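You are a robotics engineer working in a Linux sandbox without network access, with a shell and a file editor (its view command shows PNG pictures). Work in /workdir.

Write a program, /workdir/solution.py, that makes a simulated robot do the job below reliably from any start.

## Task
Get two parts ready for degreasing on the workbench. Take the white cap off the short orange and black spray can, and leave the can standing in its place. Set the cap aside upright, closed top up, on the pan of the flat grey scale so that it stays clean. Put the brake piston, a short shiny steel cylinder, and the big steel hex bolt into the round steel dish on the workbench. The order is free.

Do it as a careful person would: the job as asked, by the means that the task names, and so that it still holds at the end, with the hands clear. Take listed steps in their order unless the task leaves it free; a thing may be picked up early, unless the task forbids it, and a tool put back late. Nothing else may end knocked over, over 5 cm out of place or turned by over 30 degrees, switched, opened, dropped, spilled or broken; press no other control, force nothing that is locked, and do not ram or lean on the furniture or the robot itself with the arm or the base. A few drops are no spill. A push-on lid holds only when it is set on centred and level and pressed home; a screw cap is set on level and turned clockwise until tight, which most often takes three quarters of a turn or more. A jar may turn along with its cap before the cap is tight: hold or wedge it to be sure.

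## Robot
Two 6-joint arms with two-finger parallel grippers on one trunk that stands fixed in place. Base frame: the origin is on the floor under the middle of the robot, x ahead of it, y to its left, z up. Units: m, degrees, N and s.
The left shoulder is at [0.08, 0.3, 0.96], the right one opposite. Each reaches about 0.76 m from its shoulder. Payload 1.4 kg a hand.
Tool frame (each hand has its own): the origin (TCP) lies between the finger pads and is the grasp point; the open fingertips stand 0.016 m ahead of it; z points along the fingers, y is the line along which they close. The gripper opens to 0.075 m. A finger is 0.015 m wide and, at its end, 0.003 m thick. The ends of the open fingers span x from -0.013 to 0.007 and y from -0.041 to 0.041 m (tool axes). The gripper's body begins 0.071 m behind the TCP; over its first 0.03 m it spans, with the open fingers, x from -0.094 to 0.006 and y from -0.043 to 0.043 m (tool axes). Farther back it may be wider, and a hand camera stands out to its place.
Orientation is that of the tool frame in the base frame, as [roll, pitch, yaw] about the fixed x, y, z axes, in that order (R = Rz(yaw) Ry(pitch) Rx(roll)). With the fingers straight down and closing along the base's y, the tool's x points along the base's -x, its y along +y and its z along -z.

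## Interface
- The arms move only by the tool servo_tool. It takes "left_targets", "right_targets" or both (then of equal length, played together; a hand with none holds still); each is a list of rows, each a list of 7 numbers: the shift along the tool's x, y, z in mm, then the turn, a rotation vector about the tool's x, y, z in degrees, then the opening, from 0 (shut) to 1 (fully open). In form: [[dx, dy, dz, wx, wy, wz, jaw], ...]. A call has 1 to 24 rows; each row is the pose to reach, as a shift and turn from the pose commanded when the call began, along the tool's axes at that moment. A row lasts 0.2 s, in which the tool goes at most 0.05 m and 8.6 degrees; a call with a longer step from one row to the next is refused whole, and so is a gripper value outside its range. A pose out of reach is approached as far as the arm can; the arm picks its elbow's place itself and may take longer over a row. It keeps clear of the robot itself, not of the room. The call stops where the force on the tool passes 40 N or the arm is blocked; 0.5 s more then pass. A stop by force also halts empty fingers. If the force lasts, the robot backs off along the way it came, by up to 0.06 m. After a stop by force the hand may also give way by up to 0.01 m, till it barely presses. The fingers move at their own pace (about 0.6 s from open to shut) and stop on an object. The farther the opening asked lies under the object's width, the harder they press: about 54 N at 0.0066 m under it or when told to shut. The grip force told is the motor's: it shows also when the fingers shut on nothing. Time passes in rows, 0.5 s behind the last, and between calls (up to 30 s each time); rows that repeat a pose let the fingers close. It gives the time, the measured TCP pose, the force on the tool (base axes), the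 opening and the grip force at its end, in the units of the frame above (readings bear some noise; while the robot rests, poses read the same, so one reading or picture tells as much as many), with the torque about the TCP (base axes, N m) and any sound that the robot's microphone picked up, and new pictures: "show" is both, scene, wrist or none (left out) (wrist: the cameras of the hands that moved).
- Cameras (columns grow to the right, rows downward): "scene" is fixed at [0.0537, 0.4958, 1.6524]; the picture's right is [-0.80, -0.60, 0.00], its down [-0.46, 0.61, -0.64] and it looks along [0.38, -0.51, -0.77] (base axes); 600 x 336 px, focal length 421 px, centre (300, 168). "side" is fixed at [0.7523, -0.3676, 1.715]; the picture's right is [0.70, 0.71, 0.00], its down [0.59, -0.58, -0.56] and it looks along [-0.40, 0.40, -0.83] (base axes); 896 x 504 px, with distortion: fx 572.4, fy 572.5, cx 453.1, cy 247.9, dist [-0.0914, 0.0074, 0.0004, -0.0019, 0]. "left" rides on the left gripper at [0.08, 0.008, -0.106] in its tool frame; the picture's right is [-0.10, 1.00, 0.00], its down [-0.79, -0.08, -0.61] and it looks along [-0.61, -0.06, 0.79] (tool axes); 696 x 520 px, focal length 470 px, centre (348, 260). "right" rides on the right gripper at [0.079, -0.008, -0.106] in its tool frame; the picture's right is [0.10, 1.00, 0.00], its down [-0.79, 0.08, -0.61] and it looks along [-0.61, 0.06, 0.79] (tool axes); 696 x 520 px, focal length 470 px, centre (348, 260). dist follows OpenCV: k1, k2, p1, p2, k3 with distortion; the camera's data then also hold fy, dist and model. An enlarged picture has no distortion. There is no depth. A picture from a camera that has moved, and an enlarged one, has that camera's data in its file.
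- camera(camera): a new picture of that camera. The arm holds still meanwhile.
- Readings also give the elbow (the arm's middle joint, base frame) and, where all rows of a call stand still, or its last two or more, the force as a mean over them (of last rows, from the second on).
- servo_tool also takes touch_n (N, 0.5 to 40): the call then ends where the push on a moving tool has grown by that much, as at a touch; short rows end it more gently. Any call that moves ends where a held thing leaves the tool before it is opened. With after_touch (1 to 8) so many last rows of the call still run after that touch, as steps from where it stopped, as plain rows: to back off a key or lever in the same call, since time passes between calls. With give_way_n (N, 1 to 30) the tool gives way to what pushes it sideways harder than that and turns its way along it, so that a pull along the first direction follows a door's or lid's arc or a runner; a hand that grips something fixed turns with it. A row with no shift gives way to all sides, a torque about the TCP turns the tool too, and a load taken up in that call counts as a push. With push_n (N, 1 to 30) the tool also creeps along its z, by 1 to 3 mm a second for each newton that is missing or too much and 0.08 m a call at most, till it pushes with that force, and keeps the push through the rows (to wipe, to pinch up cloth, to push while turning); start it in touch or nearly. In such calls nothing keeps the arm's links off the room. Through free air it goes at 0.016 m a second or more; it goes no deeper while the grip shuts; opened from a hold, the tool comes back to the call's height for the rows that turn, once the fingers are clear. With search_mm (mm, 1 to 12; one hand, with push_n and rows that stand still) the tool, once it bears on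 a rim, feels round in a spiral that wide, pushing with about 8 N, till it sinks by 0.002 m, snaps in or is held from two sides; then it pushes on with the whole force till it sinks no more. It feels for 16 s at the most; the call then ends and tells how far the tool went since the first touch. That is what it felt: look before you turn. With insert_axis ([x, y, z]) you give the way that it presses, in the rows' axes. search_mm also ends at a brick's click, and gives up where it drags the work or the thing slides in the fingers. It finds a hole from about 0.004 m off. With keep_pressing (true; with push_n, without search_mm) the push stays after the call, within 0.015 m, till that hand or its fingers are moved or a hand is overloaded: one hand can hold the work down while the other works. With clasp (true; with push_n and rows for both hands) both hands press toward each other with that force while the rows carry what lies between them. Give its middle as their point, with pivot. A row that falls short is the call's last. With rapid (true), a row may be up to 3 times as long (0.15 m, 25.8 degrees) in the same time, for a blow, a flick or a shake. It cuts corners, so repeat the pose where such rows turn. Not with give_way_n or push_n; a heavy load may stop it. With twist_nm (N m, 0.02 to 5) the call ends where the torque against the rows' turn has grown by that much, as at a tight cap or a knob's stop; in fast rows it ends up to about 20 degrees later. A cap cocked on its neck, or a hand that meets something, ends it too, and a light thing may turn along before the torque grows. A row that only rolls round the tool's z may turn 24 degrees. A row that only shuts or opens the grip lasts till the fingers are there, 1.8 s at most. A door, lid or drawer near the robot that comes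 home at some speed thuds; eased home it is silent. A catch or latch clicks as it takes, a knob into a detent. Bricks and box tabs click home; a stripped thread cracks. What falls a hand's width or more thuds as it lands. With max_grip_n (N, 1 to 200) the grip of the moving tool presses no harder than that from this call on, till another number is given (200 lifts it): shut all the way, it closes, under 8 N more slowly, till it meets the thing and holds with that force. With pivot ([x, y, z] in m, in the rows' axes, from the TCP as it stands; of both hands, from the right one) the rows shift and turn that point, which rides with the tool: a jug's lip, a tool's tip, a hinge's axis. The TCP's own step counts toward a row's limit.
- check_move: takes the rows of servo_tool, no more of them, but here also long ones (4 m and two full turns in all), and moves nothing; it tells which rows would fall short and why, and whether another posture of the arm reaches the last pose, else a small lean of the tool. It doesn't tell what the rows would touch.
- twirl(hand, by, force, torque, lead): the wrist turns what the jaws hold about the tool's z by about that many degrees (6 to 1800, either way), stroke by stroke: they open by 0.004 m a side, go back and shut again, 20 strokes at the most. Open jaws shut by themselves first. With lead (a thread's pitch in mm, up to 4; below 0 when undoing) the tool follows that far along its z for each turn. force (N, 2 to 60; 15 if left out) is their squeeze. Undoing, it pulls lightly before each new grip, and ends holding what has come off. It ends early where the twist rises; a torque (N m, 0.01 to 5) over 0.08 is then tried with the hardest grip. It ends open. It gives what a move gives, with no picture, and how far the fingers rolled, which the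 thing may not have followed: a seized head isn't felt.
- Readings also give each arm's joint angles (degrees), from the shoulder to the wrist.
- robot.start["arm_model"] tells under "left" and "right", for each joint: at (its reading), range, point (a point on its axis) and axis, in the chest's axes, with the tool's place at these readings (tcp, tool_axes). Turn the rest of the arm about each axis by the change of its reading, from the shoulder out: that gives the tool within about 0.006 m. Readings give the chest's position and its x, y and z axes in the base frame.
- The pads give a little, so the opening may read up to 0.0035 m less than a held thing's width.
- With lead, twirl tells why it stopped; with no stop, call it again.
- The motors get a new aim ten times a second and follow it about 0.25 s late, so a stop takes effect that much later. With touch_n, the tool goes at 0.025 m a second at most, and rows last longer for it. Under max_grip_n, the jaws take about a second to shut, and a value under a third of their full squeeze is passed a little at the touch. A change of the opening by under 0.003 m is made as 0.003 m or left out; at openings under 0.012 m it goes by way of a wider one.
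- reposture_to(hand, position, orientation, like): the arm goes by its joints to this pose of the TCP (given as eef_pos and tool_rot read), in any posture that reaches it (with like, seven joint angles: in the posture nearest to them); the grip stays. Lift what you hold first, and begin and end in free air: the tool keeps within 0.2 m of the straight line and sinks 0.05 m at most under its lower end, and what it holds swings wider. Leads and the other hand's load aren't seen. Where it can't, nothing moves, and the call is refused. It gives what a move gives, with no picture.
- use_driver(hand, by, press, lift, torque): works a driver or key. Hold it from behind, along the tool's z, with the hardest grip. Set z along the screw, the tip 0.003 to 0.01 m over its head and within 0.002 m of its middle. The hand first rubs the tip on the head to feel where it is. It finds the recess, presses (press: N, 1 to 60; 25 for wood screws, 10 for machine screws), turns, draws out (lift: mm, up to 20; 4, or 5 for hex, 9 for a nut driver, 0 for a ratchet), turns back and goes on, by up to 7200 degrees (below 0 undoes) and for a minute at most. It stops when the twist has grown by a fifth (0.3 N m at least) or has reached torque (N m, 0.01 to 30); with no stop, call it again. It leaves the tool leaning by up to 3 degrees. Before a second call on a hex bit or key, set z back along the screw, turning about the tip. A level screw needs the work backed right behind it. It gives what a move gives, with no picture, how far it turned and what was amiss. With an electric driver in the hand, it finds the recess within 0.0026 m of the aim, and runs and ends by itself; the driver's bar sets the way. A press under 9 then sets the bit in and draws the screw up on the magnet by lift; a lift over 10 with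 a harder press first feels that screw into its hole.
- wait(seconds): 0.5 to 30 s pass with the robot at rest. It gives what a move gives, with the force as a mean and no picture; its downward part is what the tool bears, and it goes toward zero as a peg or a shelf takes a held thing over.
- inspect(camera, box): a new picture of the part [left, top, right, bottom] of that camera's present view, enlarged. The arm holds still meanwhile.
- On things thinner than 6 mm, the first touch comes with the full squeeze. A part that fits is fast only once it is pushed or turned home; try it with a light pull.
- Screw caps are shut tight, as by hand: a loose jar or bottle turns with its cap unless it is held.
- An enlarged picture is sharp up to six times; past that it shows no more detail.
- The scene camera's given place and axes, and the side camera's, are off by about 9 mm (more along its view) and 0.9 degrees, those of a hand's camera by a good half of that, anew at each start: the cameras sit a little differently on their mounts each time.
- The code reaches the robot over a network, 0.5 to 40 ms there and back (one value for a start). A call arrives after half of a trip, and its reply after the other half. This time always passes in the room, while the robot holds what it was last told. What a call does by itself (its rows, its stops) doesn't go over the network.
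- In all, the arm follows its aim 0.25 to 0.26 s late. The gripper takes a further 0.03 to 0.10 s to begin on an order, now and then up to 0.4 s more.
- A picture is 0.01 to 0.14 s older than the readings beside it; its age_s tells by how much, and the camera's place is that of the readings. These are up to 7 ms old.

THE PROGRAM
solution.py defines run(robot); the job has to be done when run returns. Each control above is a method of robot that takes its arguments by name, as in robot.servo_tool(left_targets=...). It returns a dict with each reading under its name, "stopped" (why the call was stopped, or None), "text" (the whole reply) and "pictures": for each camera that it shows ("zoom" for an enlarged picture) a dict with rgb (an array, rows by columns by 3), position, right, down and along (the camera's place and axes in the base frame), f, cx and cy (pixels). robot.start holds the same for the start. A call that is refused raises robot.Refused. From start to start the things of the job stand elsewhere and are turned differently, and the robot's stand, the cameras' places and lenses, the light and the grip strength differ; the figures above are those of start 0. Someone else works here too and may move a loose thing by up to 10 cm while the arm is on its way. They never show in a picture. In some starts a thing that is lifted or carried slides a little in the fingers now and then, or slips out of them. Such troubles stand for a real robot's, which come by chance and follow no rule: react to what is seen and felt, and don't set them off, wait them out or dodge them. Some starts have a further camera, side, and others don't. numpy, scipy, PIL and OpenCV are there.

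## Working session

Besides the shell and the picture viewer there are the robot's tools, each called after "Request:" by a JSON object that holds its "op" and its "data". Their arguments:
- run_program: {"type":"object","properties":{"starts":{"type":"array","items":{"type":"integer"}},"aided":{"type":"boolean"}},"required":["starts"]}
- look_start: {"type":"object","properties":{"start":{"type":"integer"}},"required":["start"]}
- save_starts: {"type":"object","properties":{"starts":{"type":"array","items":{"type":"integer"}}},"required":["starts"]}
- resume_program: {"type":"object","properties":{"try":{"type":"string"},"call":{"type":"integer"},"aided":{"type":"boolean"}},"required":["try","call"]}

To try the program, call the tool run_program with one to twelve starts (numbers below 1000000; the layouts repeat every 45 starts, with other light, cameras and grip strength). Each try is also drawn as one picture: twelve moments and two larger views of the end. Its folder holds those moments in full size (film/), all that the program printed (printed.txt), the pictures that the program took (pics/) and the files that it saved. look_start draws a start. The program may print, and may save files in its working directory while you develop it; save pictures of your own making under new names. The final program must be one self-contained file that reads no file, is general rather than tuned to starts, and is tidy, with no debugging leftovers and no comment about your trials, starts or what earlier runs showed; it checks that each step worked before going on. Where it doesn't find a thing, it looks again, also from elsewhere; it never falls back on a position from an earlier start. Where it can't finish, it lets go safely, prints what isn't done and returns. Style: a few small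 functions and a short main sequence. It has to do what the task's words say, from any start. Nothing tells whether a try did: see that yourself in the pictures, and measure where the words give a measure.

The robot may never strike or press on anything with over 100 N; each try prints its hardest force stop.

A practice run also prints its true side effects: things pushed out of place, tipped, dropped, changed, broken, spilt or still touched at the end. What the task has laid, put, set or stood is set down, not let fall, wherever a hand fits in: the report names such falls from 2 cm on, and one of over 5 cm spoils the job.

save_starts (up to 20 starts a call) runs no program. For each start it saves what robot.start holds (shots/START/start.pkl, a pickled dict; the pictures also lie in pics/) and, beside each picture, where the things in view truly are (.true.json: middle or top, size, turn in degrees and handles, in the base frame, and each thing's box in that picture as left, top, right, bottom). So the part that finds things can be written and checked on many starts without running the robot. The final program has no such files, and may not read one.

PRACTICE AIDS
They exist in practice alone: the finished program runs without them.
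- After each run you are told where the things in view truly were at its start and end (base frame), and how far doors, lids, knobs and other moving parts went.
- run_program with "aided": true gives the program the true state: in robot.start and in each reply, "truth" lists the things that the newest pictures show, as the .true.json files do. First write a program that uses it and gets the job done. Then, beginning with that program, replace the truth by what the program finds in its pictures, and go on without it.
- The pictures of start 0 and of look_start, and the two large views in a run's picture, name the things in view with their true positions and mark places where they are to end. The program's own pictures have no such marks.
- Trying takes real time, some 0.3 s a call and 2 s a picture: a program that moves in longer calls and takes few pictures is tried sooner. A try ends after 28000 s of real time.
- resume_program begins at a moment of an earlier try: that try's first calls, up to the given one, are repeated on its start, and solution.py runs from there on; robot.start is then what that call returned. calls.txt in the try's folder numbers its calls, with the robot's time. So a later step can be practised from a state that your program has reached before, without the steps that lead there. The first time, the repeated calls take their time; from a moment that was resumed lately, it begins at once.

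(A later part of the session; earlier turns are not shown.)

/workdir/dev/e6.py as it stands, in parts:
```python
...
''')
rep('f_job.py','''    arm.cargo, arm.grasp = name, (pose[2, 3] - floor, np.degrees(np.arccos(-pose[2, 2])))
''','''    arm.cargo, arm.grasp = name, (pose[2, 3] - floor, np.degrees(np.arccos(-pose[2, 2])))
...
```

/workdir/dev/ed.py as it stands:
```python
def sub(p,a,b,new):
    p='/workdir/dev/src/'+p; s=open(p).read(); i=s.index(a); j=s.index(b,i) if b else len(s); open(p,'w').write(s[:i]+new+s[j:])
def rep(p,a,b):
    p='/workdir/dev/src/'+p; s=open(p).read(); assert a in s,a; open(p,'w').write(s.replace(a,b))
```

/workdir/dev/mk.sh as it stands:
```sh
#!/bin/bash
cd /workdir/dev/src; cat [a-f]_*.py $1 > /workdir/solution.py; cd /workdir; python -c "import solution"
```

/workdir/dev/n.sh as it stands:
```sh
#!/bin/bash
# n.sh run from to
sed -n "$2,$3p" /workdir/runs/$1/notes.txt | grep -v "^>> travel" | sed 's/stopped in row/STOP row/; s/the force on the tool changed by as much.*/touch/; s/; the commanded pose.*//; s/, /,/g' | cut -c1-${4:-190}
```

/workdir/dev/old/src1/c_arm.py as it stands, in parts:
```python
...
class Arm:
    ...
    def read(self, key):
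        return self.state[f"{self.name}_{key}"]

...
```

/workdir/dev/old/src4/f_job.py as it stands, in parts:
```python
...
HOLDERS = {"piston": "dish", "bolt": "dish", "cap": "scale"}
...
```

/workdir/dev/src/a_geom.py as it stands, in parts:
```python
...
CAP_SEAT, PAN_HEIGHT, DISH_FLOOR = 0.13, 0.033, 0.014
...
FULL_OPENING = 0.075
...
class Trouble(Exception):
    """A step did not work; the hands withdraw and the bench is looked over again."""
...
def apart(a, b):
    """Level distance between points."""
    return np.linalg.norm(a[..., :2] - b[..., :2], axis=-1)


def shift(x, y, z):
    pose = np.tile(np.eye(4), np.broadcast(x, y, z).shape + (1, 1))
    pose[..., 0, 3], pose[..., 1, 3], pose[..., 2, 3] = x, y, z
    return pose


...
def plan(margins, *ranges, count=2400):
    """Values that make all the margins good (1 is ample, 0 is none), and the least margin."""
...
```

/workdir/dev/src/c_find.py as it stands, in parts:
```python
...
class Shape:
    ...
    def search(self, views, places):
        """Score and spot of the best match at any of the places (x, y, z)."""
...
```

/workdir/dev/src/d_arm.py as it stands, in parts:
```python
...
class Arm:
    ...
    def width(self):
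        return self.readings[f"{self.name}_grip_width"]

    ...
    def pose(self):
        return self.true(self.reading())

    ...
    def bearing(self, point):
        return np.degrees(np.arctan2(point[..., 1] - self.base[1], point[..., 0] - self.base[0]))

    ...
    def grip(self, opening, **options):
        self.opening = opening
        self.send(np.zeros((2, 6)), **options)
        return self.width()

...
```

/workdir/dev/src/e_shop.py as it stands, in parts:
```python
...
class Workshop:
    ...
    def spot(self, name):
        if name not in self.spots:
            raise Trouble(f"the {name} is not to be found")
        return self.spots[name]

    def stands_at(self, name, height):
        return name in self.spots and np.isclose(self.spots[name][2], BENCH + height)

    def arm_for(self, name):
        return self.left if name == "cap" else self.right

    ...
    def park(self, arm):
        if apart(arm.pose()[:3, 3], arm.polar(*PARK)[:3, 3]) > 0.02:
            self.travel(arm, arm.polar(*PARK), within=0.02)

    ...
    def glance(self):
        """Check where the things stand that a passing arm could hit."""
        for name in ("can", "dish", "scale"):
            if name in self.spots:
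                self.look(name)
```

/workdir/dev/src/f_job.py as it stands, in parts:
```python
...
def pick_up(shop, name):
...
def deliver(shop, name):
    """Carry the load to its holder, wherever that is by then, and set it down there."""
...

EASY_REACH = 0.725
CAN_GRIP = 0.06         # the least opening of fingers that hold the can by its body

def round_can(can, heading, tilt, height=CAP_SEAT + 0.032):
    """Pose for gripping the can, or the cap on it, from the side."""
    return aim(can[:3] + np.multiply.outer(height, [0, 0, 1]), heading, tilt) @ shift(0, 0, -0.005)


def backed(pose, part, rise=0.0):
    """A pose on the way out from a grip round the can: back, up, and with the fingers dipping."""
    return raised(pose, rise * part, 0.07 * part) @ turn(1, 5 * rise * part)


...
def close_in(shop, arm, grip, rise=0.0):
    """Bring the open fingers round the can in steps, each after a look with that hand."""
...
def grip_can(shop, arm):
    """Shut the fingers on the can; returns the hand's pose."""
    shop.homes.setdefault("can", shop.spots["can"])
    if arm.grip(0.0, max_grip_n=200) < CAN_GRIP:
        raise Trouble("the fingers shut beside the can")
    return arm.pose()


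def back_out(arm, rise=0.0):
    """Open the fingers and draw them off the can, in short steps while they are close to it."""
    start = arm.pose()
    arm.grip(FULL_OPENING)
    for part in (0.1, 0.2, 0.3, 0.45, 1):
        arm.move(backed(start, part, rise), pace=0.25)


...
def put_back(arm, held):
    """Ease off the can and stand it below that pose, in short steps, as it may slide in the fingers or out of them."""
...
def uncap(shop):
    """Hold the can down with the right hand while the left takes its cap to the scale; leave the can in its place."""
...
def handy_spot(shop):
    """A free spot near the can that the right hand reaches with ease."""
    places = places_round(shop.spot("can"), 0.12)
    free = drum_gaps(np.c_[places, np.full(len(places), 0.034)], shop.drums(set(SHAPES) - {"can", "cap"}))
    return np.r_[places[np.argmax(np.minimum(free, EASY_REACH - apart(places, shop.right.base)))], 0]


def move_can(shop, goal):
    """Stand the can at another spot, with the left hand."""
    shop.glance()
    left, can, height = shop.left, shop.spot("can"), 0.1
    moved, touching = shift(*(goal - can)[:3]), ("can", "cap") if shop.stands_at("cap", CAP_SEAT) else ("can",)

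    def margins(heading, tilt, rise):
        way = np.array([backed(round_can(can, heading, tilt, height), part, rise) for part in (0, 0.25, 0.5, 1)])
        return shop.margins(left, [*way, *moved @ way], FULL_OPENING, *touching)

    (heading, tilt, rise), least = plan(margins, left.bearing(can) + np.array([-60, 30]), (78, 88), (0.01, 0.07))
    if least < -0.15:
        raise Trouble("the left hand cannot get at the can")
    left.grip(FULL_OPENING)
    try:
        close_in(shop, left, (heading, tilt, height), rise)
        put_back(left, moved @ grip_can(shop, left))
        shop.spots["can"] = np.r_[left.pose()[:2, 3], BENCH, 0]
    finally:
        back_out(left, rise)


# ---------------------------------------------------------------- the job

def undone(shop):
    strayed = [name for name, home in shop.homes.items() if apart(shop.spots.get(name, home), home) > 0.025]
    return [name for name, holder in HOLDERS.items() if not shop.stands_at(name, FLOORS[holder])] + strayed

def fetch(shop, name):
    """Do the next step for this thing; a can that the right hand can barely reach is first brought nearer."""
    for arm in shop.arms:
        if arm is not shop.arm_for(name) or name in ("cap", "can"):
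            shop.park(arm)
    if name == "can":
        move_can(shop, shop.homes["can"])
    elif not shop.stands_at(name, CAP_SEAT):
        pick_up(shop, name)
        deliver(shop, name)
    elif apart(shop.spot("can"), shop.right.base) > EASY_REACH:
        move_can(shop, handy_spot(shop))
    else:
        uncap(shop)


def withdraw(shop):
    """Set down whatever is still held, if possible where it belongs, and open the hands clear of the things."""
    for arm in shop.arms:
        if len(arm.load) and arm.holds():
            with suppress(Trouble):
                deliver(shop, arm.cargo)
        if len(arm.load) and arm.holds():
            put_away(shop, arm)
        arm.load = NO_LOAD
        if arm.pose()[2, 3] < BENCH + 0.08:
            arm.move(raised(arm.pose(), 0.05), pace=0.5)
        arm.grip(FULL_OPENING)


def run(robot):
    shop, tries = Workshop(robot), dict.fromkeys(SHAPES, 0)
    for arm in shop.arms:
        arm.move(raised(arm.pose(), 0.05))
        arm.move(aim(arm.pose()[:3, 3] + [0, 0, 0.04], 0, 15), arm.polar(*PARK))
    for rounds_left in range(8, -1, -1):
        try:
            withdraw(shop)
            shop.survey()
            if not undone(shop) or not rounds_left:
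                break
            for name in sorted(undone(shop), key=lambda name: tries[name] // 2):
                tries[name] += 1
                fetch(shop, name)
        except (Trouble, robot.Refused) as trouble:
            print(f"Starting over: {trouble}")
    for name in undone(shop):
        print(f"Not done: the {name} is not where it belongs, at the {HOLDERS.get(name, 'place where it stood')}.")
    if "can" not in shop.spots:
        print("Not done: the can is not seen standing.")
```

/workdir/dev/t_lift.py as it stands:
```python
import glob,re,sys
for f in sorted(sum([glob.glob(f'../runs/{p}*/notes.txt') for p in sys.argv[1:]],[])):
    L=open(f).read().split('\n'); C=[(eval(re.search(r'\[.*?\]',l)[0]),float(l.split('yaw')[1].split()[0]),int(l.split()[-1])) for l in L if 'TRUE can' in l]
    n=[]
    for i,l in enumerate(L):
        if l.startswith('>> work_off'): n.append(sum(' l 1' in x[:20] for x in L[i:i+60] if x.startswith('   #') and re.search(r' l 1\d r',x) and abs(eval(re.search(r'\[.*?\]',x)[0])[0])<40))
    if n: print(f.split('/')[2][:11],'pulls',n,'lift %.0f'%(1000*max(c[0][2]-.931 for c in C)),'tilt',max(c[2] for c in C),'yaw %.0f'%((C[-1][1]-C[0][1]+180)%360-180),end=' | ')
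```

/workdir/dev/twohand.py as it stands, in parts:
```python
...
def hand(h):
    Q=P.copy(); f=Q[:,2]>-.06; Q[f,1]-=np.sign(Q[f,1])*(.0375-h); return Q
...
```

View /workdir/runs/053_start107/film.png

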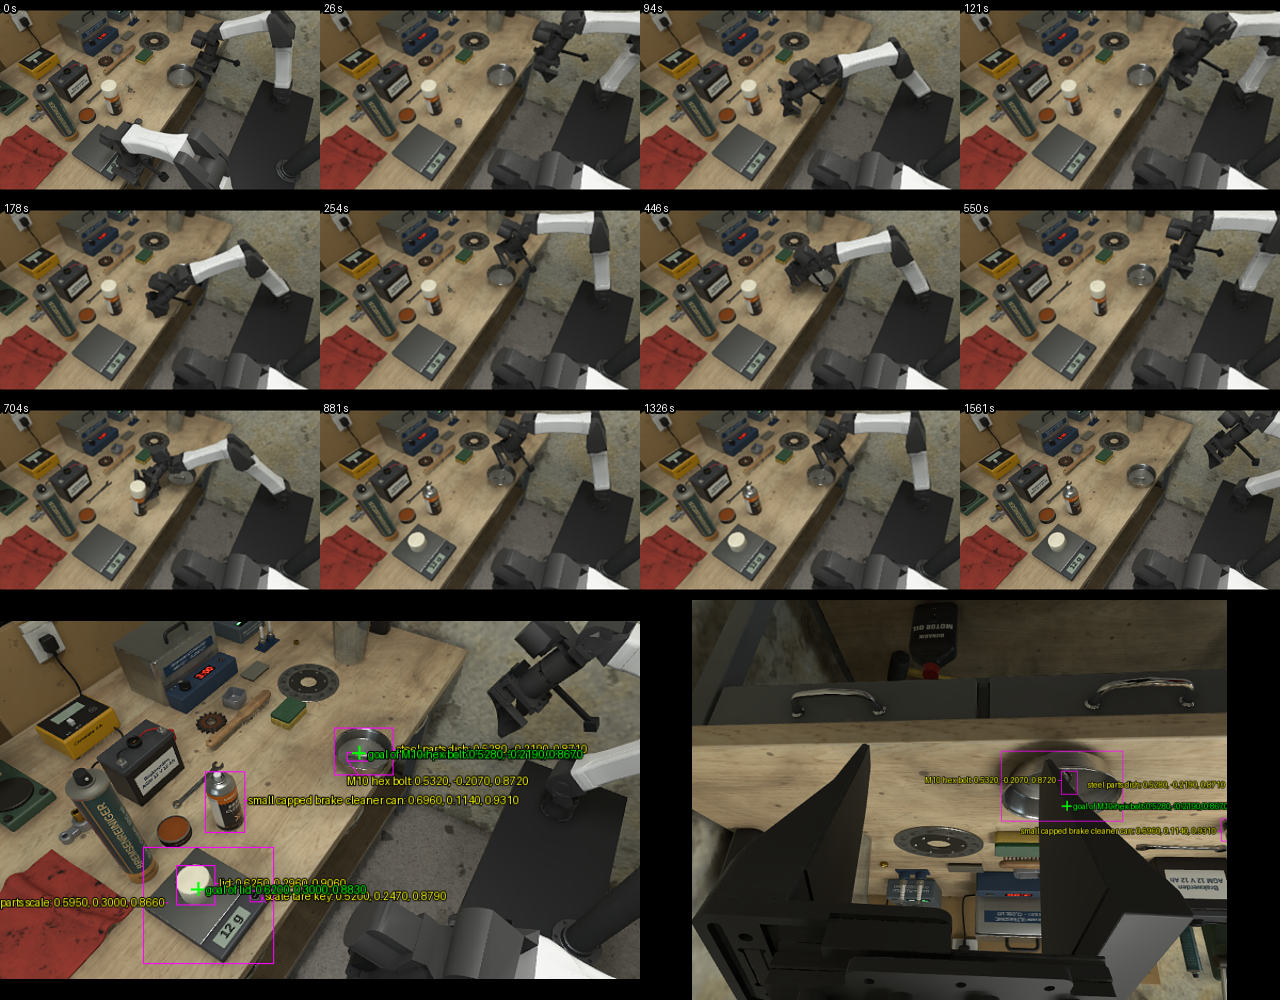

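```bash
cd /workdir/dev; ./n.sh 053_start107 119 142 220; cat > t_slip.py <<'E'
import glob,re,numpy as np
seen=0
for f in sorted(glob.glob('/workdir/runs/0[2-9]*/notes.txt')):
    L=open(f).read().split('\n')
    for i,l in enumerate(L):
        if l.startswith('   #') and 'left the tool' in l:
            fe=[x for x in L[:i] if x.startswith('>> fetch')]
            if not fe: continue
            name=fe[-1].split()[-1]
            ph=[x for x in L[:i] if x.startswith('>>')][-1].split()[1]
            b=[x for x in L[:i] if f'TRUE {name}' in x]; a=[x for x in L[i:] if f'TRUE {name}' in x]
            nxt=next((k for k in range(i,len(L)) if L[k].startswith('>> fetch')),len(L))
            a=[x for x in L[i-1:nxt] if f'TRUE {name}' in x]
            g=lambda x:re.sub(r'.*TRUE \w+ |yaw \S+ |, ',' ',x)
            print(f.split('/')[3][:13].ljust(13),name,ph,re.search(r'row \d+',l)[0],'of',l.split()[3],'| hand',re.search(r'-> (\(.*?\))',l)[1],'| before',g(b[-1]) if b else '','| after',g(a[-1]) if a else '')
E
python t_slip.py
```

```text
>> fetch  piston
refine (can (0.6882 [0.6861,0.1159,0.85,0.0]) moved [1.3,-0.8,0.0,0.0] sight 1.0) [86 0.0s]
refine (dish (0.7345 [0.521,-0.2208,0.85,0.0]) moved [-1.5,-1.1,0.0,0.0] sight 1.0) [87 0.0s]
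refine (scale (0.6871 [0.6113,0.301,0.85,0.0056]) moved [0.2,-1.6,0.0,-1.6] sight 1.0) [88 0.0s]
plan (plan_pick [38.2194,34.894,0.994,-24.298,0.0318,-0.0067] [1.0,0.83,1.0,2.64,0.99,5.31,1.04,1.58,1.08]) [88 9.1s]
   #89 167.8 r 2 r [0.0,0.0,0.0,0.0,0.0,0.0,0.9]  -> (0.226 -0.3195 1.0329) F (0.9 2.1 1.2) w 0.064  
   #90 172.0 r 18 r [-137.0,383.7,168.3,-22.0,-7.8,-43.1,0.9]  -> (0.4917 0.0099 0.9319) F (-4.1 -2.5 0.4) w 0.064  
refine (piston (0.7096 [0.5024,0.0355,0.85,0.0]) moved [-1.1,0.0,0.0,0.0] sight 2.0) [92 0.0s]
   #93 174.3 r 5 r [3.3,1.5,54.9,-0.2,-0.3,-0.5,0.9]  -> (0.5096 0.0261 0.8832) F (-6.6 -3.9 -0.4) w 0.064  
   #94 175.5 r 3 r [4.5,-0.7,19.1,0.1,-0.5,0.1,0.9]  -> (0.5179 0.0329 0.87) F (-3.8 -2.8 0.8) w 0.064  
   #95 176.4 r 2 r [7.1,-1.1,2.1,0.1,1.2,0.1,0.9]  -> (0.516 0.0308 0.8634) F (3.8 2.2 3.0) w 0.064  
   #96 178.1 r 2 r [0.0,0.0,0.0,0.0,0.0,0.0,0.0] {'max_grip_n': 200} -> (0.516 0.0308 0.8632) F (-0.8 -1.1 1.9) w 0.032  
      TRUE piston [0.511,0.036,0.865] yaw -127.0 tilt 0
   #97 179.4 r 4 r [-22.5,0.6,-48.4,-0.0,-0.0,0.0,0.0]  -> (0.5051 0.022 0.8906) F (4.5 2.2 -2.0) w 0.0325  
      TRUE piston [0.5,0.028,0.89] yaw -127.0 tilt 3
      TRUE piston [0.049,0.096,0.156] yaw 86.0 tilt 90
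   #99 183.0 r 2 r [-15.9,0.9,-17.8,0.1,-2.8,-0.0,0.0]  -> (0.5092 0.0242 0.897) F (-0.5 -0.6 0.3) w 0.0 STOP row 1 (right hand): the held thing left the tool
!! TROUBLE in fetch the right hand was stopped: STOP row 1 (right hand): the held thing left the tool
   #100 184.0 l 2 r [0.0,0.0,0.0,0.0,0.0,0.0,1.0]  -> (0.2258 0.3285 1.0428) F (-0.3 0.7 -0.4) w 0.0749  
   #101 185.5 r 5 r [-24.3,0.7,-43.8,-0.0,0.0,-0.0,0.0]  -> (0.5094 0.0242 0.9516) F (-4.3 -3.2 -1.9) w 0.0  
   #103 189.4 r 2 r [0.0,0.0,0.0,0.0,0.0,0.0,1.0]  -> (0.5095 0.0242 0.9518) F (-5.0 -4.0 -1.8) w 0.0749  
>> survey 
023_start1    piston travel row 1 of 2 | hand (0.395 -0.0714 0.915) | before  [0.399 -0.091 0.87]  tilt 18 | after  [0.4 -0.087 0.865]  tilt 0
026_start28   bolt travel row 6 of 24 | hand (0.6197 -0.1608 0.9577) | before  [0.654 -0.145 0.891]  tilt 2 | after  [0.634 -0.085 0.858]  tilt 0
026_start29   piston travel row 2 of 2 | hand (0.4331 0.2051 0.9486) | before  [0.437 0.185 0.891]  tilt 3 | after  [0.469 0.196 0.865]  tilt 0
026_start29   piston travel row 1 of 2 | hand (0.2199 0.3305 1.0407) | before  [0.469 0.196 0.865]  tilt 0 | after 
026_start29   piston travel row 1 of 15 | hand (0.4581 0.2043 0.9484) | before  [0.476 0.19 0.873]  tilt 28 | after  [0.46 0.197 0.865]  tilt 0
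030_start15   piston travel row 5 of 5 | hand (0.3911 -0.0135 0.9118) | before  [0.395 -0.011 0.865]  tilt 0 | after  [0.39 -0.015 0.865]  tilt 0
032_start27   piston travel row 5 of 5 | hand (0.4029 -0.1415 0.9132) | before  [0.406 -0.139 0.865]  tilt 0 | after  [0.396 -0.131 0.865]  tilt 0
032_start27   piston travel row 5 of 5 | hand (0.3924 -0.134 0.9169) | before  [0.396 -0.131 0.865]  tilt 0 | after  [0.403 -0.133 0.865]  tilt 0
033_start52   piston travel row 1 of 9 | hand (0.5775 -0.0605 0.9312) | before  [0.593 -0.022 0.867]  tilt 90 | after 
039_start68   cap work_off row 11 of 11 | hand (0.5365 0.089 1.0434) | before  [0.538 0.088 1.003]  tilt 0 | after  [0.555 0.098 1.003]  tilt 0
039_start74   piston travel row 4 of 4 | hand (0.4349 0.203 0.9252) | before  [0.446 0.191 0.865]  tilt 0 | after  [0.437 0.18 0.865]  tilt 0
040_start74   piston travel row 8 of 15 | hand (0.5457 0.0197 0.9574) | before  [0.438 0.186 0.916]  tilt 0 | after  [0.528 0.086 0.865]  tilt 0
040_start74   piston travel row 4 of 4 | hand (0.5187 0.0956 0.9205) | before  [0.528 0.086 0.865]  tilt 0 | after  [0.521 0.083 0.865]  tilt 0
043_start100  piston travel row 6 of 12 | hand (0.6117 -0.1162 0.9372) | before  [0.621 -0.033 0.917]  tilt 0 | after  [0.609 -0.05 0.865]  tilt 0
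044_start107  bolt travel row 4 of 4 | hand (0.6133 -0.0804 0.8807) | before  [0.622 -0.066 0.858]  tilt 0 | after  [0.606 -0.076 0.858]  tilt 0
045_start107  piston travel row 3 of 3 | hand (0.5571 0.1161 0.9261) | before  [0.543 0.117 0.885]  tilt 3 | after  [0.527 0.146 0.865]  tilt 0
045_start107  cap work_off row 8 of 9 | hand (0.5672 0.0895 1.1137) | before  [0.616 0.092 1.005]  tilt 4 | after  [0.682 0.109 1.004]  tilt 0
051_start107  piston travel row 4 of 4 | hand (0.5529 0.1101 0.89) | before  [0.555 0.123 0.865]  tilt 0 | after  [0.541 0.111 0.865]  tilt 0
051_start17   can put_back row 13 of 18 | hand (0.673 0.0897 1.0349) | before  [0.586 0.056 0.937]  tilt 1 | after  [0.649 0.081 0.931]  tilt 0
052_start102  piston travel row 5 of 5 | hand (0.3523 -0.1131 0.9175) | before  [0.356 -0.107 0.865]  tilt 0 | after  [0.353 -0.11 0.865]  tilt 0
052_start102  bolt travel row 12 of 22 | hand (0.5509 -0.2261 0.9374) | before  [0.647 -0.15 0.913]  tilt 2 | after  [0.597 -0.212 0.856]  tilt 120
052_start107  piston travel row 12 of 19 | hand (0.59 -0.1096 0.9431) | before  [0.55 0.121 0.905]  tilt 4 | after  [0.689 -0.144 0.867]  tilt 90
052_start107  can put_back row 6 of 18 | hand (0.6126 0.0577 1.0264) | before  [0.591 0.051 0.936]  tilt 1 | after  [0.653 0.113 0.931]  tilt 0
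052_start34   bolt travel row 4 of 4 | hand (0.6859 -0.0688 0.9328) | before  [0.687 -0.074 0.864]  tilt 4 | after  [0.685 -0.108 0.857]  tilt 60
053_start107  piston travel row 1 of 2 | hand (0.5092 0.0242 0.897) | before  [0.049 0.096 0.156]  tilt 90 | after  [0.049 0.096 0.156]  tilt 90
```

```bash
cd /workdir/dev; python - <<'E'
from ed import *
sub('f_job.py','def move_can(shop, goal):','# ---------------------------------------------------------------- the job','''def move_can(shop, goal):
    """Stand the can at another spot, with the left hand."""
    shop.glance()
    left, can, height = shop.left, shop.spot("can"), 0.1
    moved, parts = shift(*(goal - can)[:3]), ("can", "cap") if shop.stands_at("cap", CAP_SEAT) else ("can",)

    def margins(heading, tilt, rise):
        way = np.array([backed(round_can(can, heading, tilt, height), part, rise) for part in (0, 0.25, 0.5, 1)])
        return shop.margins(left, [*way, *moved @ way], FULL_OPENING, *parts)

    (heading, tilt, rise), least = plan(margins, left.bearing(can) + np.array([-60, 30]), (78, 88), (0.01, 0.07))
    if least < -0.15:
        raise Trouble("the left hand cannot get at the can")
    left.grip(FULL_OPENING)
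    try:
        close_in(shop, left, (heading, tilt, height), rise)
        put_back(left, moved @ grip_can(shop, left))
        shop.spots.update({name: np.r_[left.pose()[:2, 3], shop.spots[name][2:]] for name in parts})
        if left.width() < CAN_GRIP:
            raise Trouble("the can has left the fingers")
    finally:
        back_out(left, rise)
    shop.park(left)


''')
sub('f_job.py','def fetch(shop, name):','def withdraw(','''def fetch(shop, name):
    """Get a thing to where it belongs; a can that the right hand barely reaches is brought nearer for the while."""
    for arm in shop.arms:
        if arm is not shop.arm_for(name) or name in ("cap", "can"):
            shop.park(arm)
    if name == "can":
        move_can(shop, shop.homes["can"])
    elif shop.stands_at(name, CAP_SEAT):
        if apart(shop.spot("can"), shop.right.base) > EASY_REACH:
            move_can(shop, handy_spot(shop))
        uncap(shop)
    else:
        pick_up(shop, name)
        deliver(shop, name)


''')
rep('f_job.py','EASY_REACH = 0.725\n','EASY_REACH = 0.73\n')
rep('f_job.py',"is not where it belongs, at the {HOLDERS","is not seen at the {HOLDERS")
E
./mk.sh z_dev.py && echo ok; awk 'length>120{print FILENAME": "FNR}' src/[a-f]_*.py
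```

```text
ok
```

Request:
{"op": "run_program", "data": {"starts": [17,62,152,332,377,29], "aided": true}}

```text
start 17: the program ran to its end; ended at 474 s after 348 calls; force stops 0; side effects: none; picture: runs/054_start17/film.png
truly, at the start (base frame, m): small capped brake cleaner can middle [0.693, 0.114, 0.931], turned -78.0 degrees; lid middle [0.693, 0.114, 1.003], turned -78.0 degrees; scale pan top [0.62, 0.3, 0.883], turned -90.0 degrees; brake piston middle [0.555, 0.123, 0.865], turned -112.0 degrees; steel parts dish middle [0.528, -0.219, 0.871], turned 175.0 degrees; M10 hex bolt middle [0.721, -0.027, 0.858], turned -35.0 degrees; scale tare key middle [0.52, 0.247, 0.879], slid to -0.0 (shut 0.0, open 0.002); parts scale middle [0.595, 0.3, 0.866], turned -90.0 degrees; brake cleaner can middle [0.77, 0.315, 0.996], turned -90.0 degrees; copper paste tin middle [0.775, 0.21, 0.863], turned -90.0 degrees; sponge middle [0.78, -0.255, 0.866]; left workbench drawer middle [0.775, 0.339, 0.724], slid to 0.0 (shut 0.0, open 0.685); brake disc middle [0.82, -0.42, 0.852], turned -90.0 degrees
truly, at the end (base frame, m): small capped brake cleaner can middle [0.696, 0.113, 0.931], turned -79.0 degrees; lid middle [0.621, 0.298, 0.906], turned -58.0 degrees; scale pan top [0.62, 0.3, 0.883], turned -90.0 degrees; brake piston middle [0.551, -0.22, 0.879], turned -142.0 degrees; steel parts dish middle [0.528, -0.219, 0.871], turned 175.0 degrees; M10 hex bolt middle [0.509, -0.217, 0.871], turned 49.0 degrees; scale tare key middle [0.52, 0.247, 0.879], slid to -0.0 (shut 0.0, open 0.002); parts scale middle [0.595, 0.3, 0.866], turned -90.0 degrees
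truly, parts that move: scale tare key slides from 0 (shut) to 2 (open) mm: -0 at the start, -0 to -0 on the way, -0 at the end; left workbench drawer slides from 0 (shut) to 685 (open) mm: 0 at the start, 0 to 0 on the way, 0 at the end; bench can spray button slides from 0 (shut) to 3 (open) mm: -0 at the start, -0 to -0 on the way, -0 at the end; middle workbench drawer slides from 0 (shut) to 685 (open) mm: 0 at the start, 0 to 0 on the way, 0 at the end; right workbench drawer slides from 0 (shut) to 685 (open) mm: 0 at the start, 0 to 0 on the way, 0 at the end; bronze bush slides from 0 (shut) to 26 (open) mm: 0 at the start, 0 to 0 on the way, 0 at the end

start 62: the program ran to its end; ended at 468 s after 339 calls; force stops 0; side effects: none; picture: runs/054_start62/film.png
truly, at the start (base frame, m): small capped brake cleaner can middle [0.693, 0.114, 0.931], turned -78.0 degrees; lid middle [0.693, 0.114, 1.003], turned -78.0 degrees; scale pan top [0.62, 0.3, 0.883], turned -90.0 degrees; brake piston middle [0.555, 0.123, 0.865], turned -112.0 degrees; steel parts dish middle [0.528, -0.219, 0.871], turned 175.0 degrees; M10 hex bolt middle [0.721, -0.027, 0.858], turned -35.0 degrees; scale tare key middle [0.52, 0.247, 0.879], slid to -0.0 (shut 0.0, open 0.002); parts scale middle [0.595, 0.3, 0.866], turned -90.0 degrees; brake cleaner can middle [0.77, 0.315, 0.996], turned -90.0 degrees; copper paste tin middle [0.775, 0.21, 0.863], turned -90.0 degrees; sponge middle [0.78, -0.255, 0.866]; left workbench drawer middle [0.775, 0.339, 0.724], slid to 0.0 (shut 0.0, open 0.685); brake disc middle [0.82, -0.42, 0.852], turned -90.0 degrees
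truly, at the end (base frame, m): small capped brake cleaner can middle [0.696, 0.116, 0.931], turned -83.0 degrees; lid middle [0.619, 0.305, 0.906], turned -65.0 degrees; scale pan top [0.62, 0.3, 0.883], turned -90.0 degrees; brake piston middle [0.555, -0.231, 0.879], turned -169.0 degrees; steel parts dish middle [0.528, -0.219, 0.871], turned 175.0 degrees; M10 hex bolt middle [0.513, -0.209, 0.872], turned 18.0 degrees; scale tare key middle [0.52, 0.247, 0.879], slid to -0.0 (shut 0.0, open 0.002); parts scale middle [0.595, 0.3, 0.866], turned -90.0 degrees
truly, parts that move: scale tare key slides from 0 (shut) to 2 (open) mm: -0 at the start, -0 to -0 on the way, -0 at the end; left workbench drawer slides from 0 (shut) to 685 (open) mm: 0 at the start, 0 to 0 on the way, 0 at the end; bench can spray button slides from 0 (shut) to 3 (open) mm: -0 at the start, -0 to -0 on the way, -0 at the end; middle workbench drawer slides from 0 (shut) to 685 (open) mm: 0 at the start, 0 to 0 on the way, 0 at the end; right workbench drawer slides from 0 (shut) to 685 (open) mm: 0 at the start, 0 to 0 on the way, 0 at the end; bronze bush slides from 0 (shut) to 26 (open) mm: 0 at the start, 0 to 0 on the way, 0 at the end

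start 152: the program ran to its end; ended at 462 s after 341 calls; force stops 0; side effects: none; picture: runs/054_start152/film.png
truly, at the start (base frame, m): small capped brake cleaner can middle [0.693, 0.114, 0.931], turned -78.0 degrees; lid middle [0.693, 0.114, 1.003], turned -78.0 degrees; scale pan top [0.62, 0.3, 0.883], turned -90.0 degrees; brake piston middle [0.555, 0.123, 0.865], turned -112.0 degrees; steel parts dish middle [0.528, -0.219, 0.871], turned 175.0 degrees; M10 hex bolt middle [0.721, -0.027, 0.858], turned -35.0 degrees; scale tare key middle [0.52, 0.247, 0.879], slid to -0.0 (shut 0.0, open 0.002); parts scale middle [0.595, 0.3, 0.866], turned -90.0 degrees; brake cleaner can middle [0.77, 0.315, 0.996], turned -90.0 degrees; copper paste tin middle [0.775, 0.21, 0.863], turned -90.0 degrees; sponge middle [0.78, -0.255, 0.866]; left workbench drawer middle [0.775, 0.339, 0.724], slid to 0.0 (shut 0.0, open 0.685); brake disc middle [0.82, -0.42, 0.852], turned -90.0 degrees
truly, at the end (base frame, m): small capped brake cleaner can middle [0.696, 0.11, 0.931], turned -82.0 degrees; lid middle [0.616, 0.295, 0.906], turned -73.0 degrees; scale pan top [0.62, 0.3, 0.883], turned -90.0 degrees; brake piston middle [0.549, -0.222, 0.879], turned -169.0 degrees; steel parts dish middle [0.528, -0.219, 0.871], turned 175.0 degrees; M10 hex bolt middle [0.505, -0.203, 0.871], turned 76.0 degrees; scale tare key middle [0.52, 0.247, 0.879], slid to -0.0 (shut 0.0, open 0.002); parts scale middle [0.595, 0.3, 0.866], turned -90.0 degrees
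truly, parts that move: scale tare key slides from 0 (shut) to 2 (open) mm: -0 at the start, -0 to -0 on the way, -0 at the end; left workbench drawer slides from 0 (shut) to 685 (open) mm: 0 at the start, 0 to 0 on the way, 0 at the end; bench can spray button slides from 0 (shut) to 3 (open) mm: -0 at the start, -0 to -0 on the way, -0 at the end; middle workbench drawer slides from 0 (shut) to 685 (open) mm: 0 at the start, 0 to 0 on the way, 0 at the end; right workbench drawer slides from 0 (shut) to 685 (open) mm: 0 at the start, 0 to 0 on the way, 0 at the end; bronze bush slides from 0 (shut) to 26 (open) mm: 0 at the start, 0 to 0 on the way, 0 at the end

start 332: the program ran to its end; ended at 542 s after 401 calls; force stops 0; side effects: none; picture: runs/054_start332/film.png
truly, at the start (base frame, m): small capped brake cleaner can middle [0.693, 0.114, 0.931], turned -78.0 degrees; lid middle [0.693, 0.114, 1.003], turned -78.0 degrees; scale pan top [0.62, 0.3, 0.883], turned -90.0 degrees; brake piston middle [0.555, 0.123, 0.865], turned -112.0 degrees; steel parts dish middle [0.528, -0.219, 0.871], turned 175.0 degrees; M10 hex bolt middle [0.721, -0.027, 0.858], turned -35.0 degrees; scale tare key middle [0.52, 0.247, 0.879], slid to -0.0 (shut 0.0, open 0.002); parts scale middle [0.595, 0.3, 0.866], turned -90.0 degrees; copper paste tin middle [0.775, 0.21, 0.863], turned -90.0 degrees; brake cleaner can middle [0.77, 0.315, 0.996], turned -90.0 degrees; sponge middle [0.78, -0.255, 0.866]; left workbench drawer middle [0.775, 0.339, 0.724], slid to 0.0 (shut 0.0, open 0.685); brake disc middle [0.82, -0.42, 0.852], turned -90.0 degrees
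truly, at the end (base frame, m): small capped brake cleaner can middle [0.696, 0.119, 0.931], turned -70.0 degrees; lid middle [0.62, 0.307, 0.906], turned -48.0 degrees; scale pan top [0.62, 0.3, 0.883], turned -90.0 degrees; brake piston middle [0.551, -0.241, 0.879], turned 170.0 degrees; steel parts dish middle [0.528, -0.219, 0.871], turned 175.0 degrees; M10 hex bolt middle [0.522, -0.205, 0.871], turned -7.0 degrees; scale tare key middle [0.52, 0.247, 0.879], slid to -0.0 (shut 0.0, open 0.002); parts scale middle [0.595, 0.3, 0.866], turned -90.0 degrees
truly, parts that move: scale tare key slides from 0 (shut) to 2 (open) mm: -0 at the start, -0 to -0 on the way, -0 at the end; left workbench drawer slides from 0 (shut) to 685 (open) mm: 0 at the start, 0 to 0 on the way, 0 at the end; bench can spray button slides from 0 (shut) to 3 (open) mm: -0 at the start, -0 to -0 on the way, -0 at the end; middle workbench drawer slides from 0 (shut) to 685 (open) mm: 0 at the start, 0 to 0 on the way, 0 at the end; right workbench drawer slides from 0 (shut) to 685 (open) mm: 0 at the start, 0 to 0 on the way, 0 at the end; bronze bush slides from 0 (shut) to 26 (open) mm: 0 at the start, 0 to 0 on the way, 0 at the end
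Starting over: the right hand was stopped: stopped in row 4 (right hand): the held thing left the tool; the commanded pose is now the measured one

start 377: the program ran to its end; ended at 467 s after 348 calls; force stops 0; side effects: none; picture: runs/054_start377/film.png
truly, at the start (base frame, m): small capped brake cleaner can middle [0.693, 0.114, 0.931], turned -78.0 degrees; lid middle [0.693, 0.114, 1.003], turned -78.0 degrees; scale pan top [0.62, 0.3, 0.883], turned -90.0 degrees; brake piston middle [0.555, 0.123, 0.865], turned -112.0 degrees; steel parts dish middle [0.528, -0.219, 0.871], turned 175.0 degrees; M10 hex bolt middle [0.721, -0.027, 0.858], turned -35.0 degrees; scale tare key middle [0.52, 0.247, 0.879], slid to -0.0 (shut 0.0, open 0.002); parts scale middle [0.595, 0.3, 0.866], turned -90.0 degrees; copper paste tin middle [0.775, 0.21, 0.863], turned -90.0 degrees; brake cleaner can middle [0.77, 0.315, 0.996], turned -90.0 degrees; sponge middle [0.78, -0.255, 0.866]; left workbench drawer middle [0.775, 0.339, 0.724], slid to 0.0 (shut 0.0, open 0.685); brake disc middle [0.82, -0.42, 0.852], turned -90.0 degrees
truly, at the end (base frame, m): small capped brake cleaner can middle [0.696, 0.113, 0.931], turned -79.0 degrees; lid middle [0.614, 0.3, 0.906], turned -66.0 degrees; scale pan top [0.62, 0.3, 0.883], turned -90.0 degrees; brake piston middle [0.551, -0.227, 0.879], turned -168.0 degrees; steel parts dish middle [0.528, -0.219, 0.871], turned 175.0 degrees; M10 hex bolt middle [0.51, -0.209, 0.871], turned 33.0 degrees; scale tare key middle [0.52, 0.247, 0.879], slid to -0.0 (shut 0.0, open 0.002); parts scale middle [0.595, 0.3, 0.866], turned -90.0 degrees
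truly, parts that move: scale tare key slides from 0 (shut) to 2 (open) mm: -0 at the start, -0 to -0 on the way, -0 at the end; left workbench drawer slides from 0 (shut) to 685 (open) mm: 0 at the start, 0 to 0 on the way, 0 at the end; bench can spray button slides from 0 (shut) to 3 (open) mm: -0 at the start, -0 to -0 on the way, -0 at the end; middle workbench drawer slides from 0 (shut) to 685 (open) mm: 0 at the start, 0 to 0 on the way, 0 at the end; right workbench drawer slides from 0 (shut) to 685 (open) mm: 0 at the start, 0 to 0 on the way, 0 at the end; bronze bush slides from 0 (shut) to 26 (open) mm: 0 at the start, 0 to 0 on the way, 0 at the end

start 29: the program ran to its end; ended at 263 s after 206 calls; force stops 0; side effects: none; picture: runs/054_start29/film.png
truly, at the start (base frame, m): small capped brake cleaner can middle [0.532, 0.229, 0.931], turned -114.0 degrees; lid middle [0.532, 0.229, 1.003], turned -114.0 degrees; scale pan top [0.52, 0.4, 0.883], turned -90.0 degrees; brake piston middle [0.446, 0.191, 0.865], turned -17.0 degrees; steel parts dish middle [0.539, -0.191, 0.871], turned 1.0 degrees; M10 hex bolt middle [0.618, -0.059, 0.858], turned -147.0 degrees; scale tare key middle [0.42, 0.347, 0.879], slid to -0.0 (shut 0.0, open 0.002); parts scale middle [0.495, 0.4, 0.866], turned -90.0 degrees; sponge middle [0.68, -0.155, 0.866]; brake disc middle [0.72, -0.32, 0.852], turned -90.0 degrees; right workbench drawer middle [0.675, -0.439, 0.724], slid to 0.0 (shut 0.0, open 0.685); measuring jug middle [0.68, -0.52, 0.922], turned -90.0 degrees; copper paste tin middle [0.675, 0.31, 0.863], turned -90.0 degrees; brake cleaner can middle [0.67, 0.415, 0.996], turned -90.0 degrees; left workbench drawer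 middle [0.675, 0.439, 0.724], slid to 0.0 (shut 0.0, open 0.685); wire brush middle [0.775, -0.06, 0.87], turned -90.0 degrees
truly, at the end (base frame, m): small capped brake cleaner can middle [0.527, 0.228, 0.931], turned -114.0 degrees; lid middle [0.514, 0.401, 0.906], turned 7.0 degrees; scale pan top [0.52, 0.4, 0.883], turned -90.0 degrees; brake piston middle [0.568, -0.203, 0.879], turned -90.0 degrees; steel parts dish middle [0.539, -0.191, 0.871], turned 1.0 degrees; M10 hex bolt middle [0.524, -0.173, 0.872], turned -114.0 degrees; scale tare key middle [0.42, 0.347, 0.879], slid to -0.0 (shut 0.0, open 0.002); parts scale middle [0.495, 0.4, 0.866], turned -90.0 degrees
truly, parts that move: scale tare key slides from 0 (shut) to 2 (open) mm: -0 at the start, -0 to -0 on the way, -0 at the end; right workbench drawer slides from 0 (shut) to 685 (open) mm: 0 at the start, 0 to 0 on the way, 0 at the end; left workbench drawer slides from 0 (shut) to 685 (open) mm: 0 at the start, 0 to 0 on the way, 0 at the end; middle workbench drawer slides from 0 (shut) to 685 (open) mm: 0 at the start, 0 to 0 on the way, 0 at the end; bench can spray button slides from 0 (shut) to 3 (open) mm: -0 at the start, -0 to -0 on the way, -0 at the end; bronze bush slides from 0 (shut) to 26 (open) mm: 0 at the start, 0 to 0 on the way, 0 at the end
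```

```bash
cd /workdir/dev; python t_pb.py 054; python sm.py 054 | sed 's/ ca\.[0-9]* ta[^|]*//g'; python t_lift.py 054
```

```text
054_start152  l n 9 lift  0 tilt 1 rel z 0 F  1.3 drop  -0 tilt 0 STOP
054_start152  r n 9 lift  1 tilt 3 rel z 1 F  0.0 drop  -0 tilt 0 
054_start152  l n11 lift 27 tilt 2 rel z 1 F  0.1 drop  -9 tilt 0 
054_start17   l n12 lift 11 tilt 2 rel z 0 F -0.6 drop  -8 tilt 0 
054_start17   r n11 lift  5 tilt 4 rel z 0 F  0.4 drop  -2 tilt 0 
054_start17   l n13 lift 21 tilt 2 rel z 0 F -1.0 drop  -6 tilt 0 
054_start29   r n 9 lift  1 tilt 2 rel z 1 F  0.7 drop   1 tilt 0 
054_start332  l n16 lift  2 tilt 4 rel z 1 F  4.6 drop  22 tilt 0 
054_start332  r n11 lift  4 tilt 4 rel z 0 F -0.1 drop  -7 tilt 0 
054_start332  l n15 lift 15 tilt 2 rel z 0 F  0.1 drop  -1 tilt 0 
054_start377  l n13 lift  4 tilt 2 rel z 0 F  1.1 drop  -6 tilt 0 
054_start377  r n10 lift  2 tilt 3 rel z 1 F  0.2 drop  -5 tilt 0 
054_start377  l n10 lift 22 tilt 2 rel z 3 F  0.4 drop -11 tilt 0 
054_start62   l n11 lift  8 tilt 2 rel z 0 F -2.1 drop  -6 tilt 0 
054_start62   r n10 lift  1 tilt 3 rel z 1 F  0.7 drop   1 tilt 0 
054_start62   l n11 lift 19 tilt 2 rel z 0 F  0.6 drop  -8 tilt 0 
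054_start152 || S| PISTON pick0.5 l.60 deli1.0 l.66 | BOLT pick-0.9 drag0.5 DRAG l.60 l.54 pick0.3 l.31 deli0.7 l.08 LOOK:boD.39 | CAP move1.2 L195 STOP pull0.5 deli1.0 l.44 || S| CAN move1.3 || S
054_start17 || S| PISTON pick0.5 l.61 deli1.0 l.64 | BOLT pick-0.9 drag0.5 DRAG l.70 l.65 pick0.4 l.43 deli0.7 l.17 LOOK:boD.47 | CAP move1.2 pull0.6 deli1.0 l.61 || S| CAN move1.1 || S
054_start29 || S| PISTON pick0.8 l.58 deli1.0 l.12 | BOLT pick0.8 l.57 deli0.9 l.13 LOOK:boD.49 | CAP pull0.5 deli1.0 l.38 || S
054_start332 || S| PISTON pick0.5 l.66 L64 STOP L66 in fetch the right hand was stopped: stopped in row 4 (right hand): the held th L66 STOP || S| PISTON pick0.8 l.67 deli1.0 l.62 | BOLT pick-0.9 drag0.5 DRAG l.62 l.61 pick0.4 l.45 deli1.0 l.36 | CAP move1.2 pull0.6 deli1.0 l.54 || S| CAN move1.3 || S
054_start377 || S| PISTON pick0.6 l.57 deli1.0 l.80 | BOLT pick-0.8 drag0.6 DRAG l.61 l.60 pick0.4 l.49 deli0.7 l.19 LOOK:boD.38 | CAP move1.1 pull0.6 deli1.0 l.64 || S| CAN move1.2 || S
054_start62 || S| PISTON pick0.5 l.68 deli1.0 l.80 | BOLT pick-0.9 drag0.5 DRAG l.61 l.61 pick0.6 l.47 deli0.9 l.30 | CAP move1.3 pull0.5 deli1.0 l.48 || S| CAN move1.2 || S
054_start15 pulls [3] lift 27 tilt 3 yaw -4 | 054_start17 pulls [3] lift 21 tilt 4 yaw -1 | 054_start29 pulls [2] lift 1 tilt 2 yaw 0 | 054_start33 pulls [2] lift 15 tilt 4 yaw 8 | 054_start37 pulls [3] lift 22 tilt 3 yaw -1 | 054_start62 pulls [3] lift 19 tilt 3 yaw -5 | 
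```

```bash
cd /workdir/dev; ./n.sh 054_start152 182 212 260 | grep -v "TRUE cap"
```

```text
   #143 234.6 l 1 r [-6.3,-1.0,0.1,0.1,-0.6,0.1,1.0]  -> (0.6835 0.1131 0.9649) F (-0.6 -1.0 -1.7) w 0.075  
   #144 235.3 l 1 r [-5.0,-0.8,0.3,0.0,-0.5,0.0,1.0]  -> (0.685 0.112 0.9685) F (1.3 -0.3 -2.1) w 0.075  
refine (? (0.687 [0.6967,0.1015,0.8521,0.0]) moved [-1.5,1.7,0.1,0.0] sight 0.8667) [145 0.1s]
   #146 236.2 l 1 r [-1.1,1.6,-2.5,0.1,-0.1,-0.1,1.0]  -> (0.6849 0.1126 0.9698) F (4.3 -1.8 -1.1) w 0.075  
   #147 236.9 l 1 r [0.1,1.0,-2.2,0.1,0.0,-0.1,1.0]  -> (0.683 0.1138 0.9707) F (5.6 -1.9 -1.0) w 0.075  
   #148 238.0 l 2 r [0.0,0.0,0.0,0.0,0.0,0.0,0.0] {'max_grip_n': 200} -> (0.683 0.1142 0.9704) F (3.7 -2.4 0.5) w 0.0655  
>> put_back left
   #149 238.7 l 1 r [-9.9,-0.1,-1.3,0.0,0.0,0.0,0.0]  -> (0.6813 0.1143 0.9717) F (2.6 -0.4 -2.8) w 0.0655  
   #150 239.5 l 1 r [-8.8,0.1,0.5,0.0,-0.7,-0.1,0.0]  -> (0.6807 0.1147 0.972) F (0.7 -0.5 -2.8) w 0.0655  
      TRUE can [0.691,0.114,0.931] yaw -81.0 tilt 1
   #151 240.2 l 1 r [-8.6,-0.2,1.1,0.0,-1.0,-0.2,0.0]  -> (0.6809 0.1145 0.9729) F (3.5 -1.5 -3.5) w 0.0655  
   #152 240.9 l 1 r [-7.7,-0.0,1.0,-0.1,-1.4,-0.3,0.0]  -> (0.6813 0.115 0.973) F (-0.9 -0.2 -4.0) w 0.0655  
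   #153 241.6 l 1 r [-7.6,-0.6,0.6,0.0,-1.6,-0.4,0.0]  -> (0.6815 0.1148 0.9734) F (1.7 -0.5 -3.4) w 0.0655  
   #154 242.9 l 1 r [-7.1,-0.4,0.5,0.0,-1.6,-0.3,0.0]  -> (0.681 0.1147 0.9709) F (-1.0 0.3 0.1) w 0.0655 STOP row 1 (left hand): the arm was blocked
   #155 247.1 l 18 r [8.9,-78.7,-89.4,0.1,-1.6,-1.0,0.0]  -> (0.5857 0.055 0.9702) F (4.9 -2.4 -1.3) w 0.0655  (stops so far: 1)
      TRUE can [0.599,0.059,0.931] yaw -80.0 tilt 1
   #156 248.0 l 2 r [-5.9,-6.0,-4.9,0.9,-0.4,-0.3,0.0]  -> (0.5794 0.0492 0.9708) F (3.3 -1.8 -3.0) w 0.0655  (stops so far: 1)
      TRUE can [0.592,0.053,0.931] yaw -80.0 tilt 1
   #157 248.9 l 2 r [7.6,0.7,2.6,0.1,-0.5,-0.6,0.0]  -> (0.5786 0.0494 0.9698) F (1.2 -0.6 1.3) w 0.0655  (stops so far: 1)
>> back_out left 0.069
   #158 250.0 l 2 r [0.0,0.0,0.0,0.0,0.0,0.0,1.0]  -> (0.5785 0.0491 0.9699) F (-0.1 0.3 -0.8) w 0.075  (stops so far: 1)
   #159 251.0 l 2 r [-7.0,-0.1,-7.2,0.1,2.0,0.1,1.0]  -> (0.5745 0.0478 0.9811) F (2.1 -0.1 -0.9) w 0.075  (stops so far: 1)
   #160 252.3 l 4 r [-3.3,1.4,-9.3,-0.6,3.5,0.4,1.0]  -> (0.5651 0.051 0.982) F (0.6 1.1 -3.0) w 0.075  (stops so far: 1)
   #161 253.2 l 2 r [-10.2,-0.7,-7.6,-0.3,1.4,-0.0,1.0]  -> (0.5594 0.0512 0.9934) F (-1.2 1.4 -3.6) w 0.075  (stops so far: 1)
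   #162 254.3 l 3 r [-9.5,-0.5,-11.7,0.0,3.0,0.0,1.0]  -> (0.5513 0.0521 1.005) F (3.4 -0.6 -4.1) w 0.075  (stops so far: 1)
   #163 256.9 l 10 r [-31.6,-2.1,-46.8,0.3,11.0,-0.2,1.0]  -> (0.5152 0.0568 1.0502) F (0.1 1.0 -2.8) w 0.075  (stops so far: 1)
minimise (travel [0.0007,0.1494,0.0,0.0]) [163 1.4s]
   #164 262.2 l 17 r [153.7,240.1,-297.5,-14.3,33.9,-11.8,1.0]  -> (0.2187 0.3411 1.0434) F (3.0 -3.3 1.5) w 0.075  (stops so far: 1)
```

```bash
cd /workdir/dev; ./mk.sh && cp /workdir/solution.py old/solution_v9.py && rm -rf old/src9 && cp -r src old/src9; cd /workdir; wc -l solution.py; awk 'length>120' solution.py | wc -l; python -m pyflakes solution.py 2>&1 | head; grep -nE "open\(|pickle|truth|imwrite|imread" solution.py; grep -n "print(" solution.py
```

```text
1306 solution.py
0
python3.13: No module named pyflakes
1302:            print(f"Starting over: {trouble}")
1304:        print(f"Not done: the {name} is not seen at the {HOLDERS.get(name, 'place where it stood')}.")
1306:        print("Not done: the can is not seen standing.")
```

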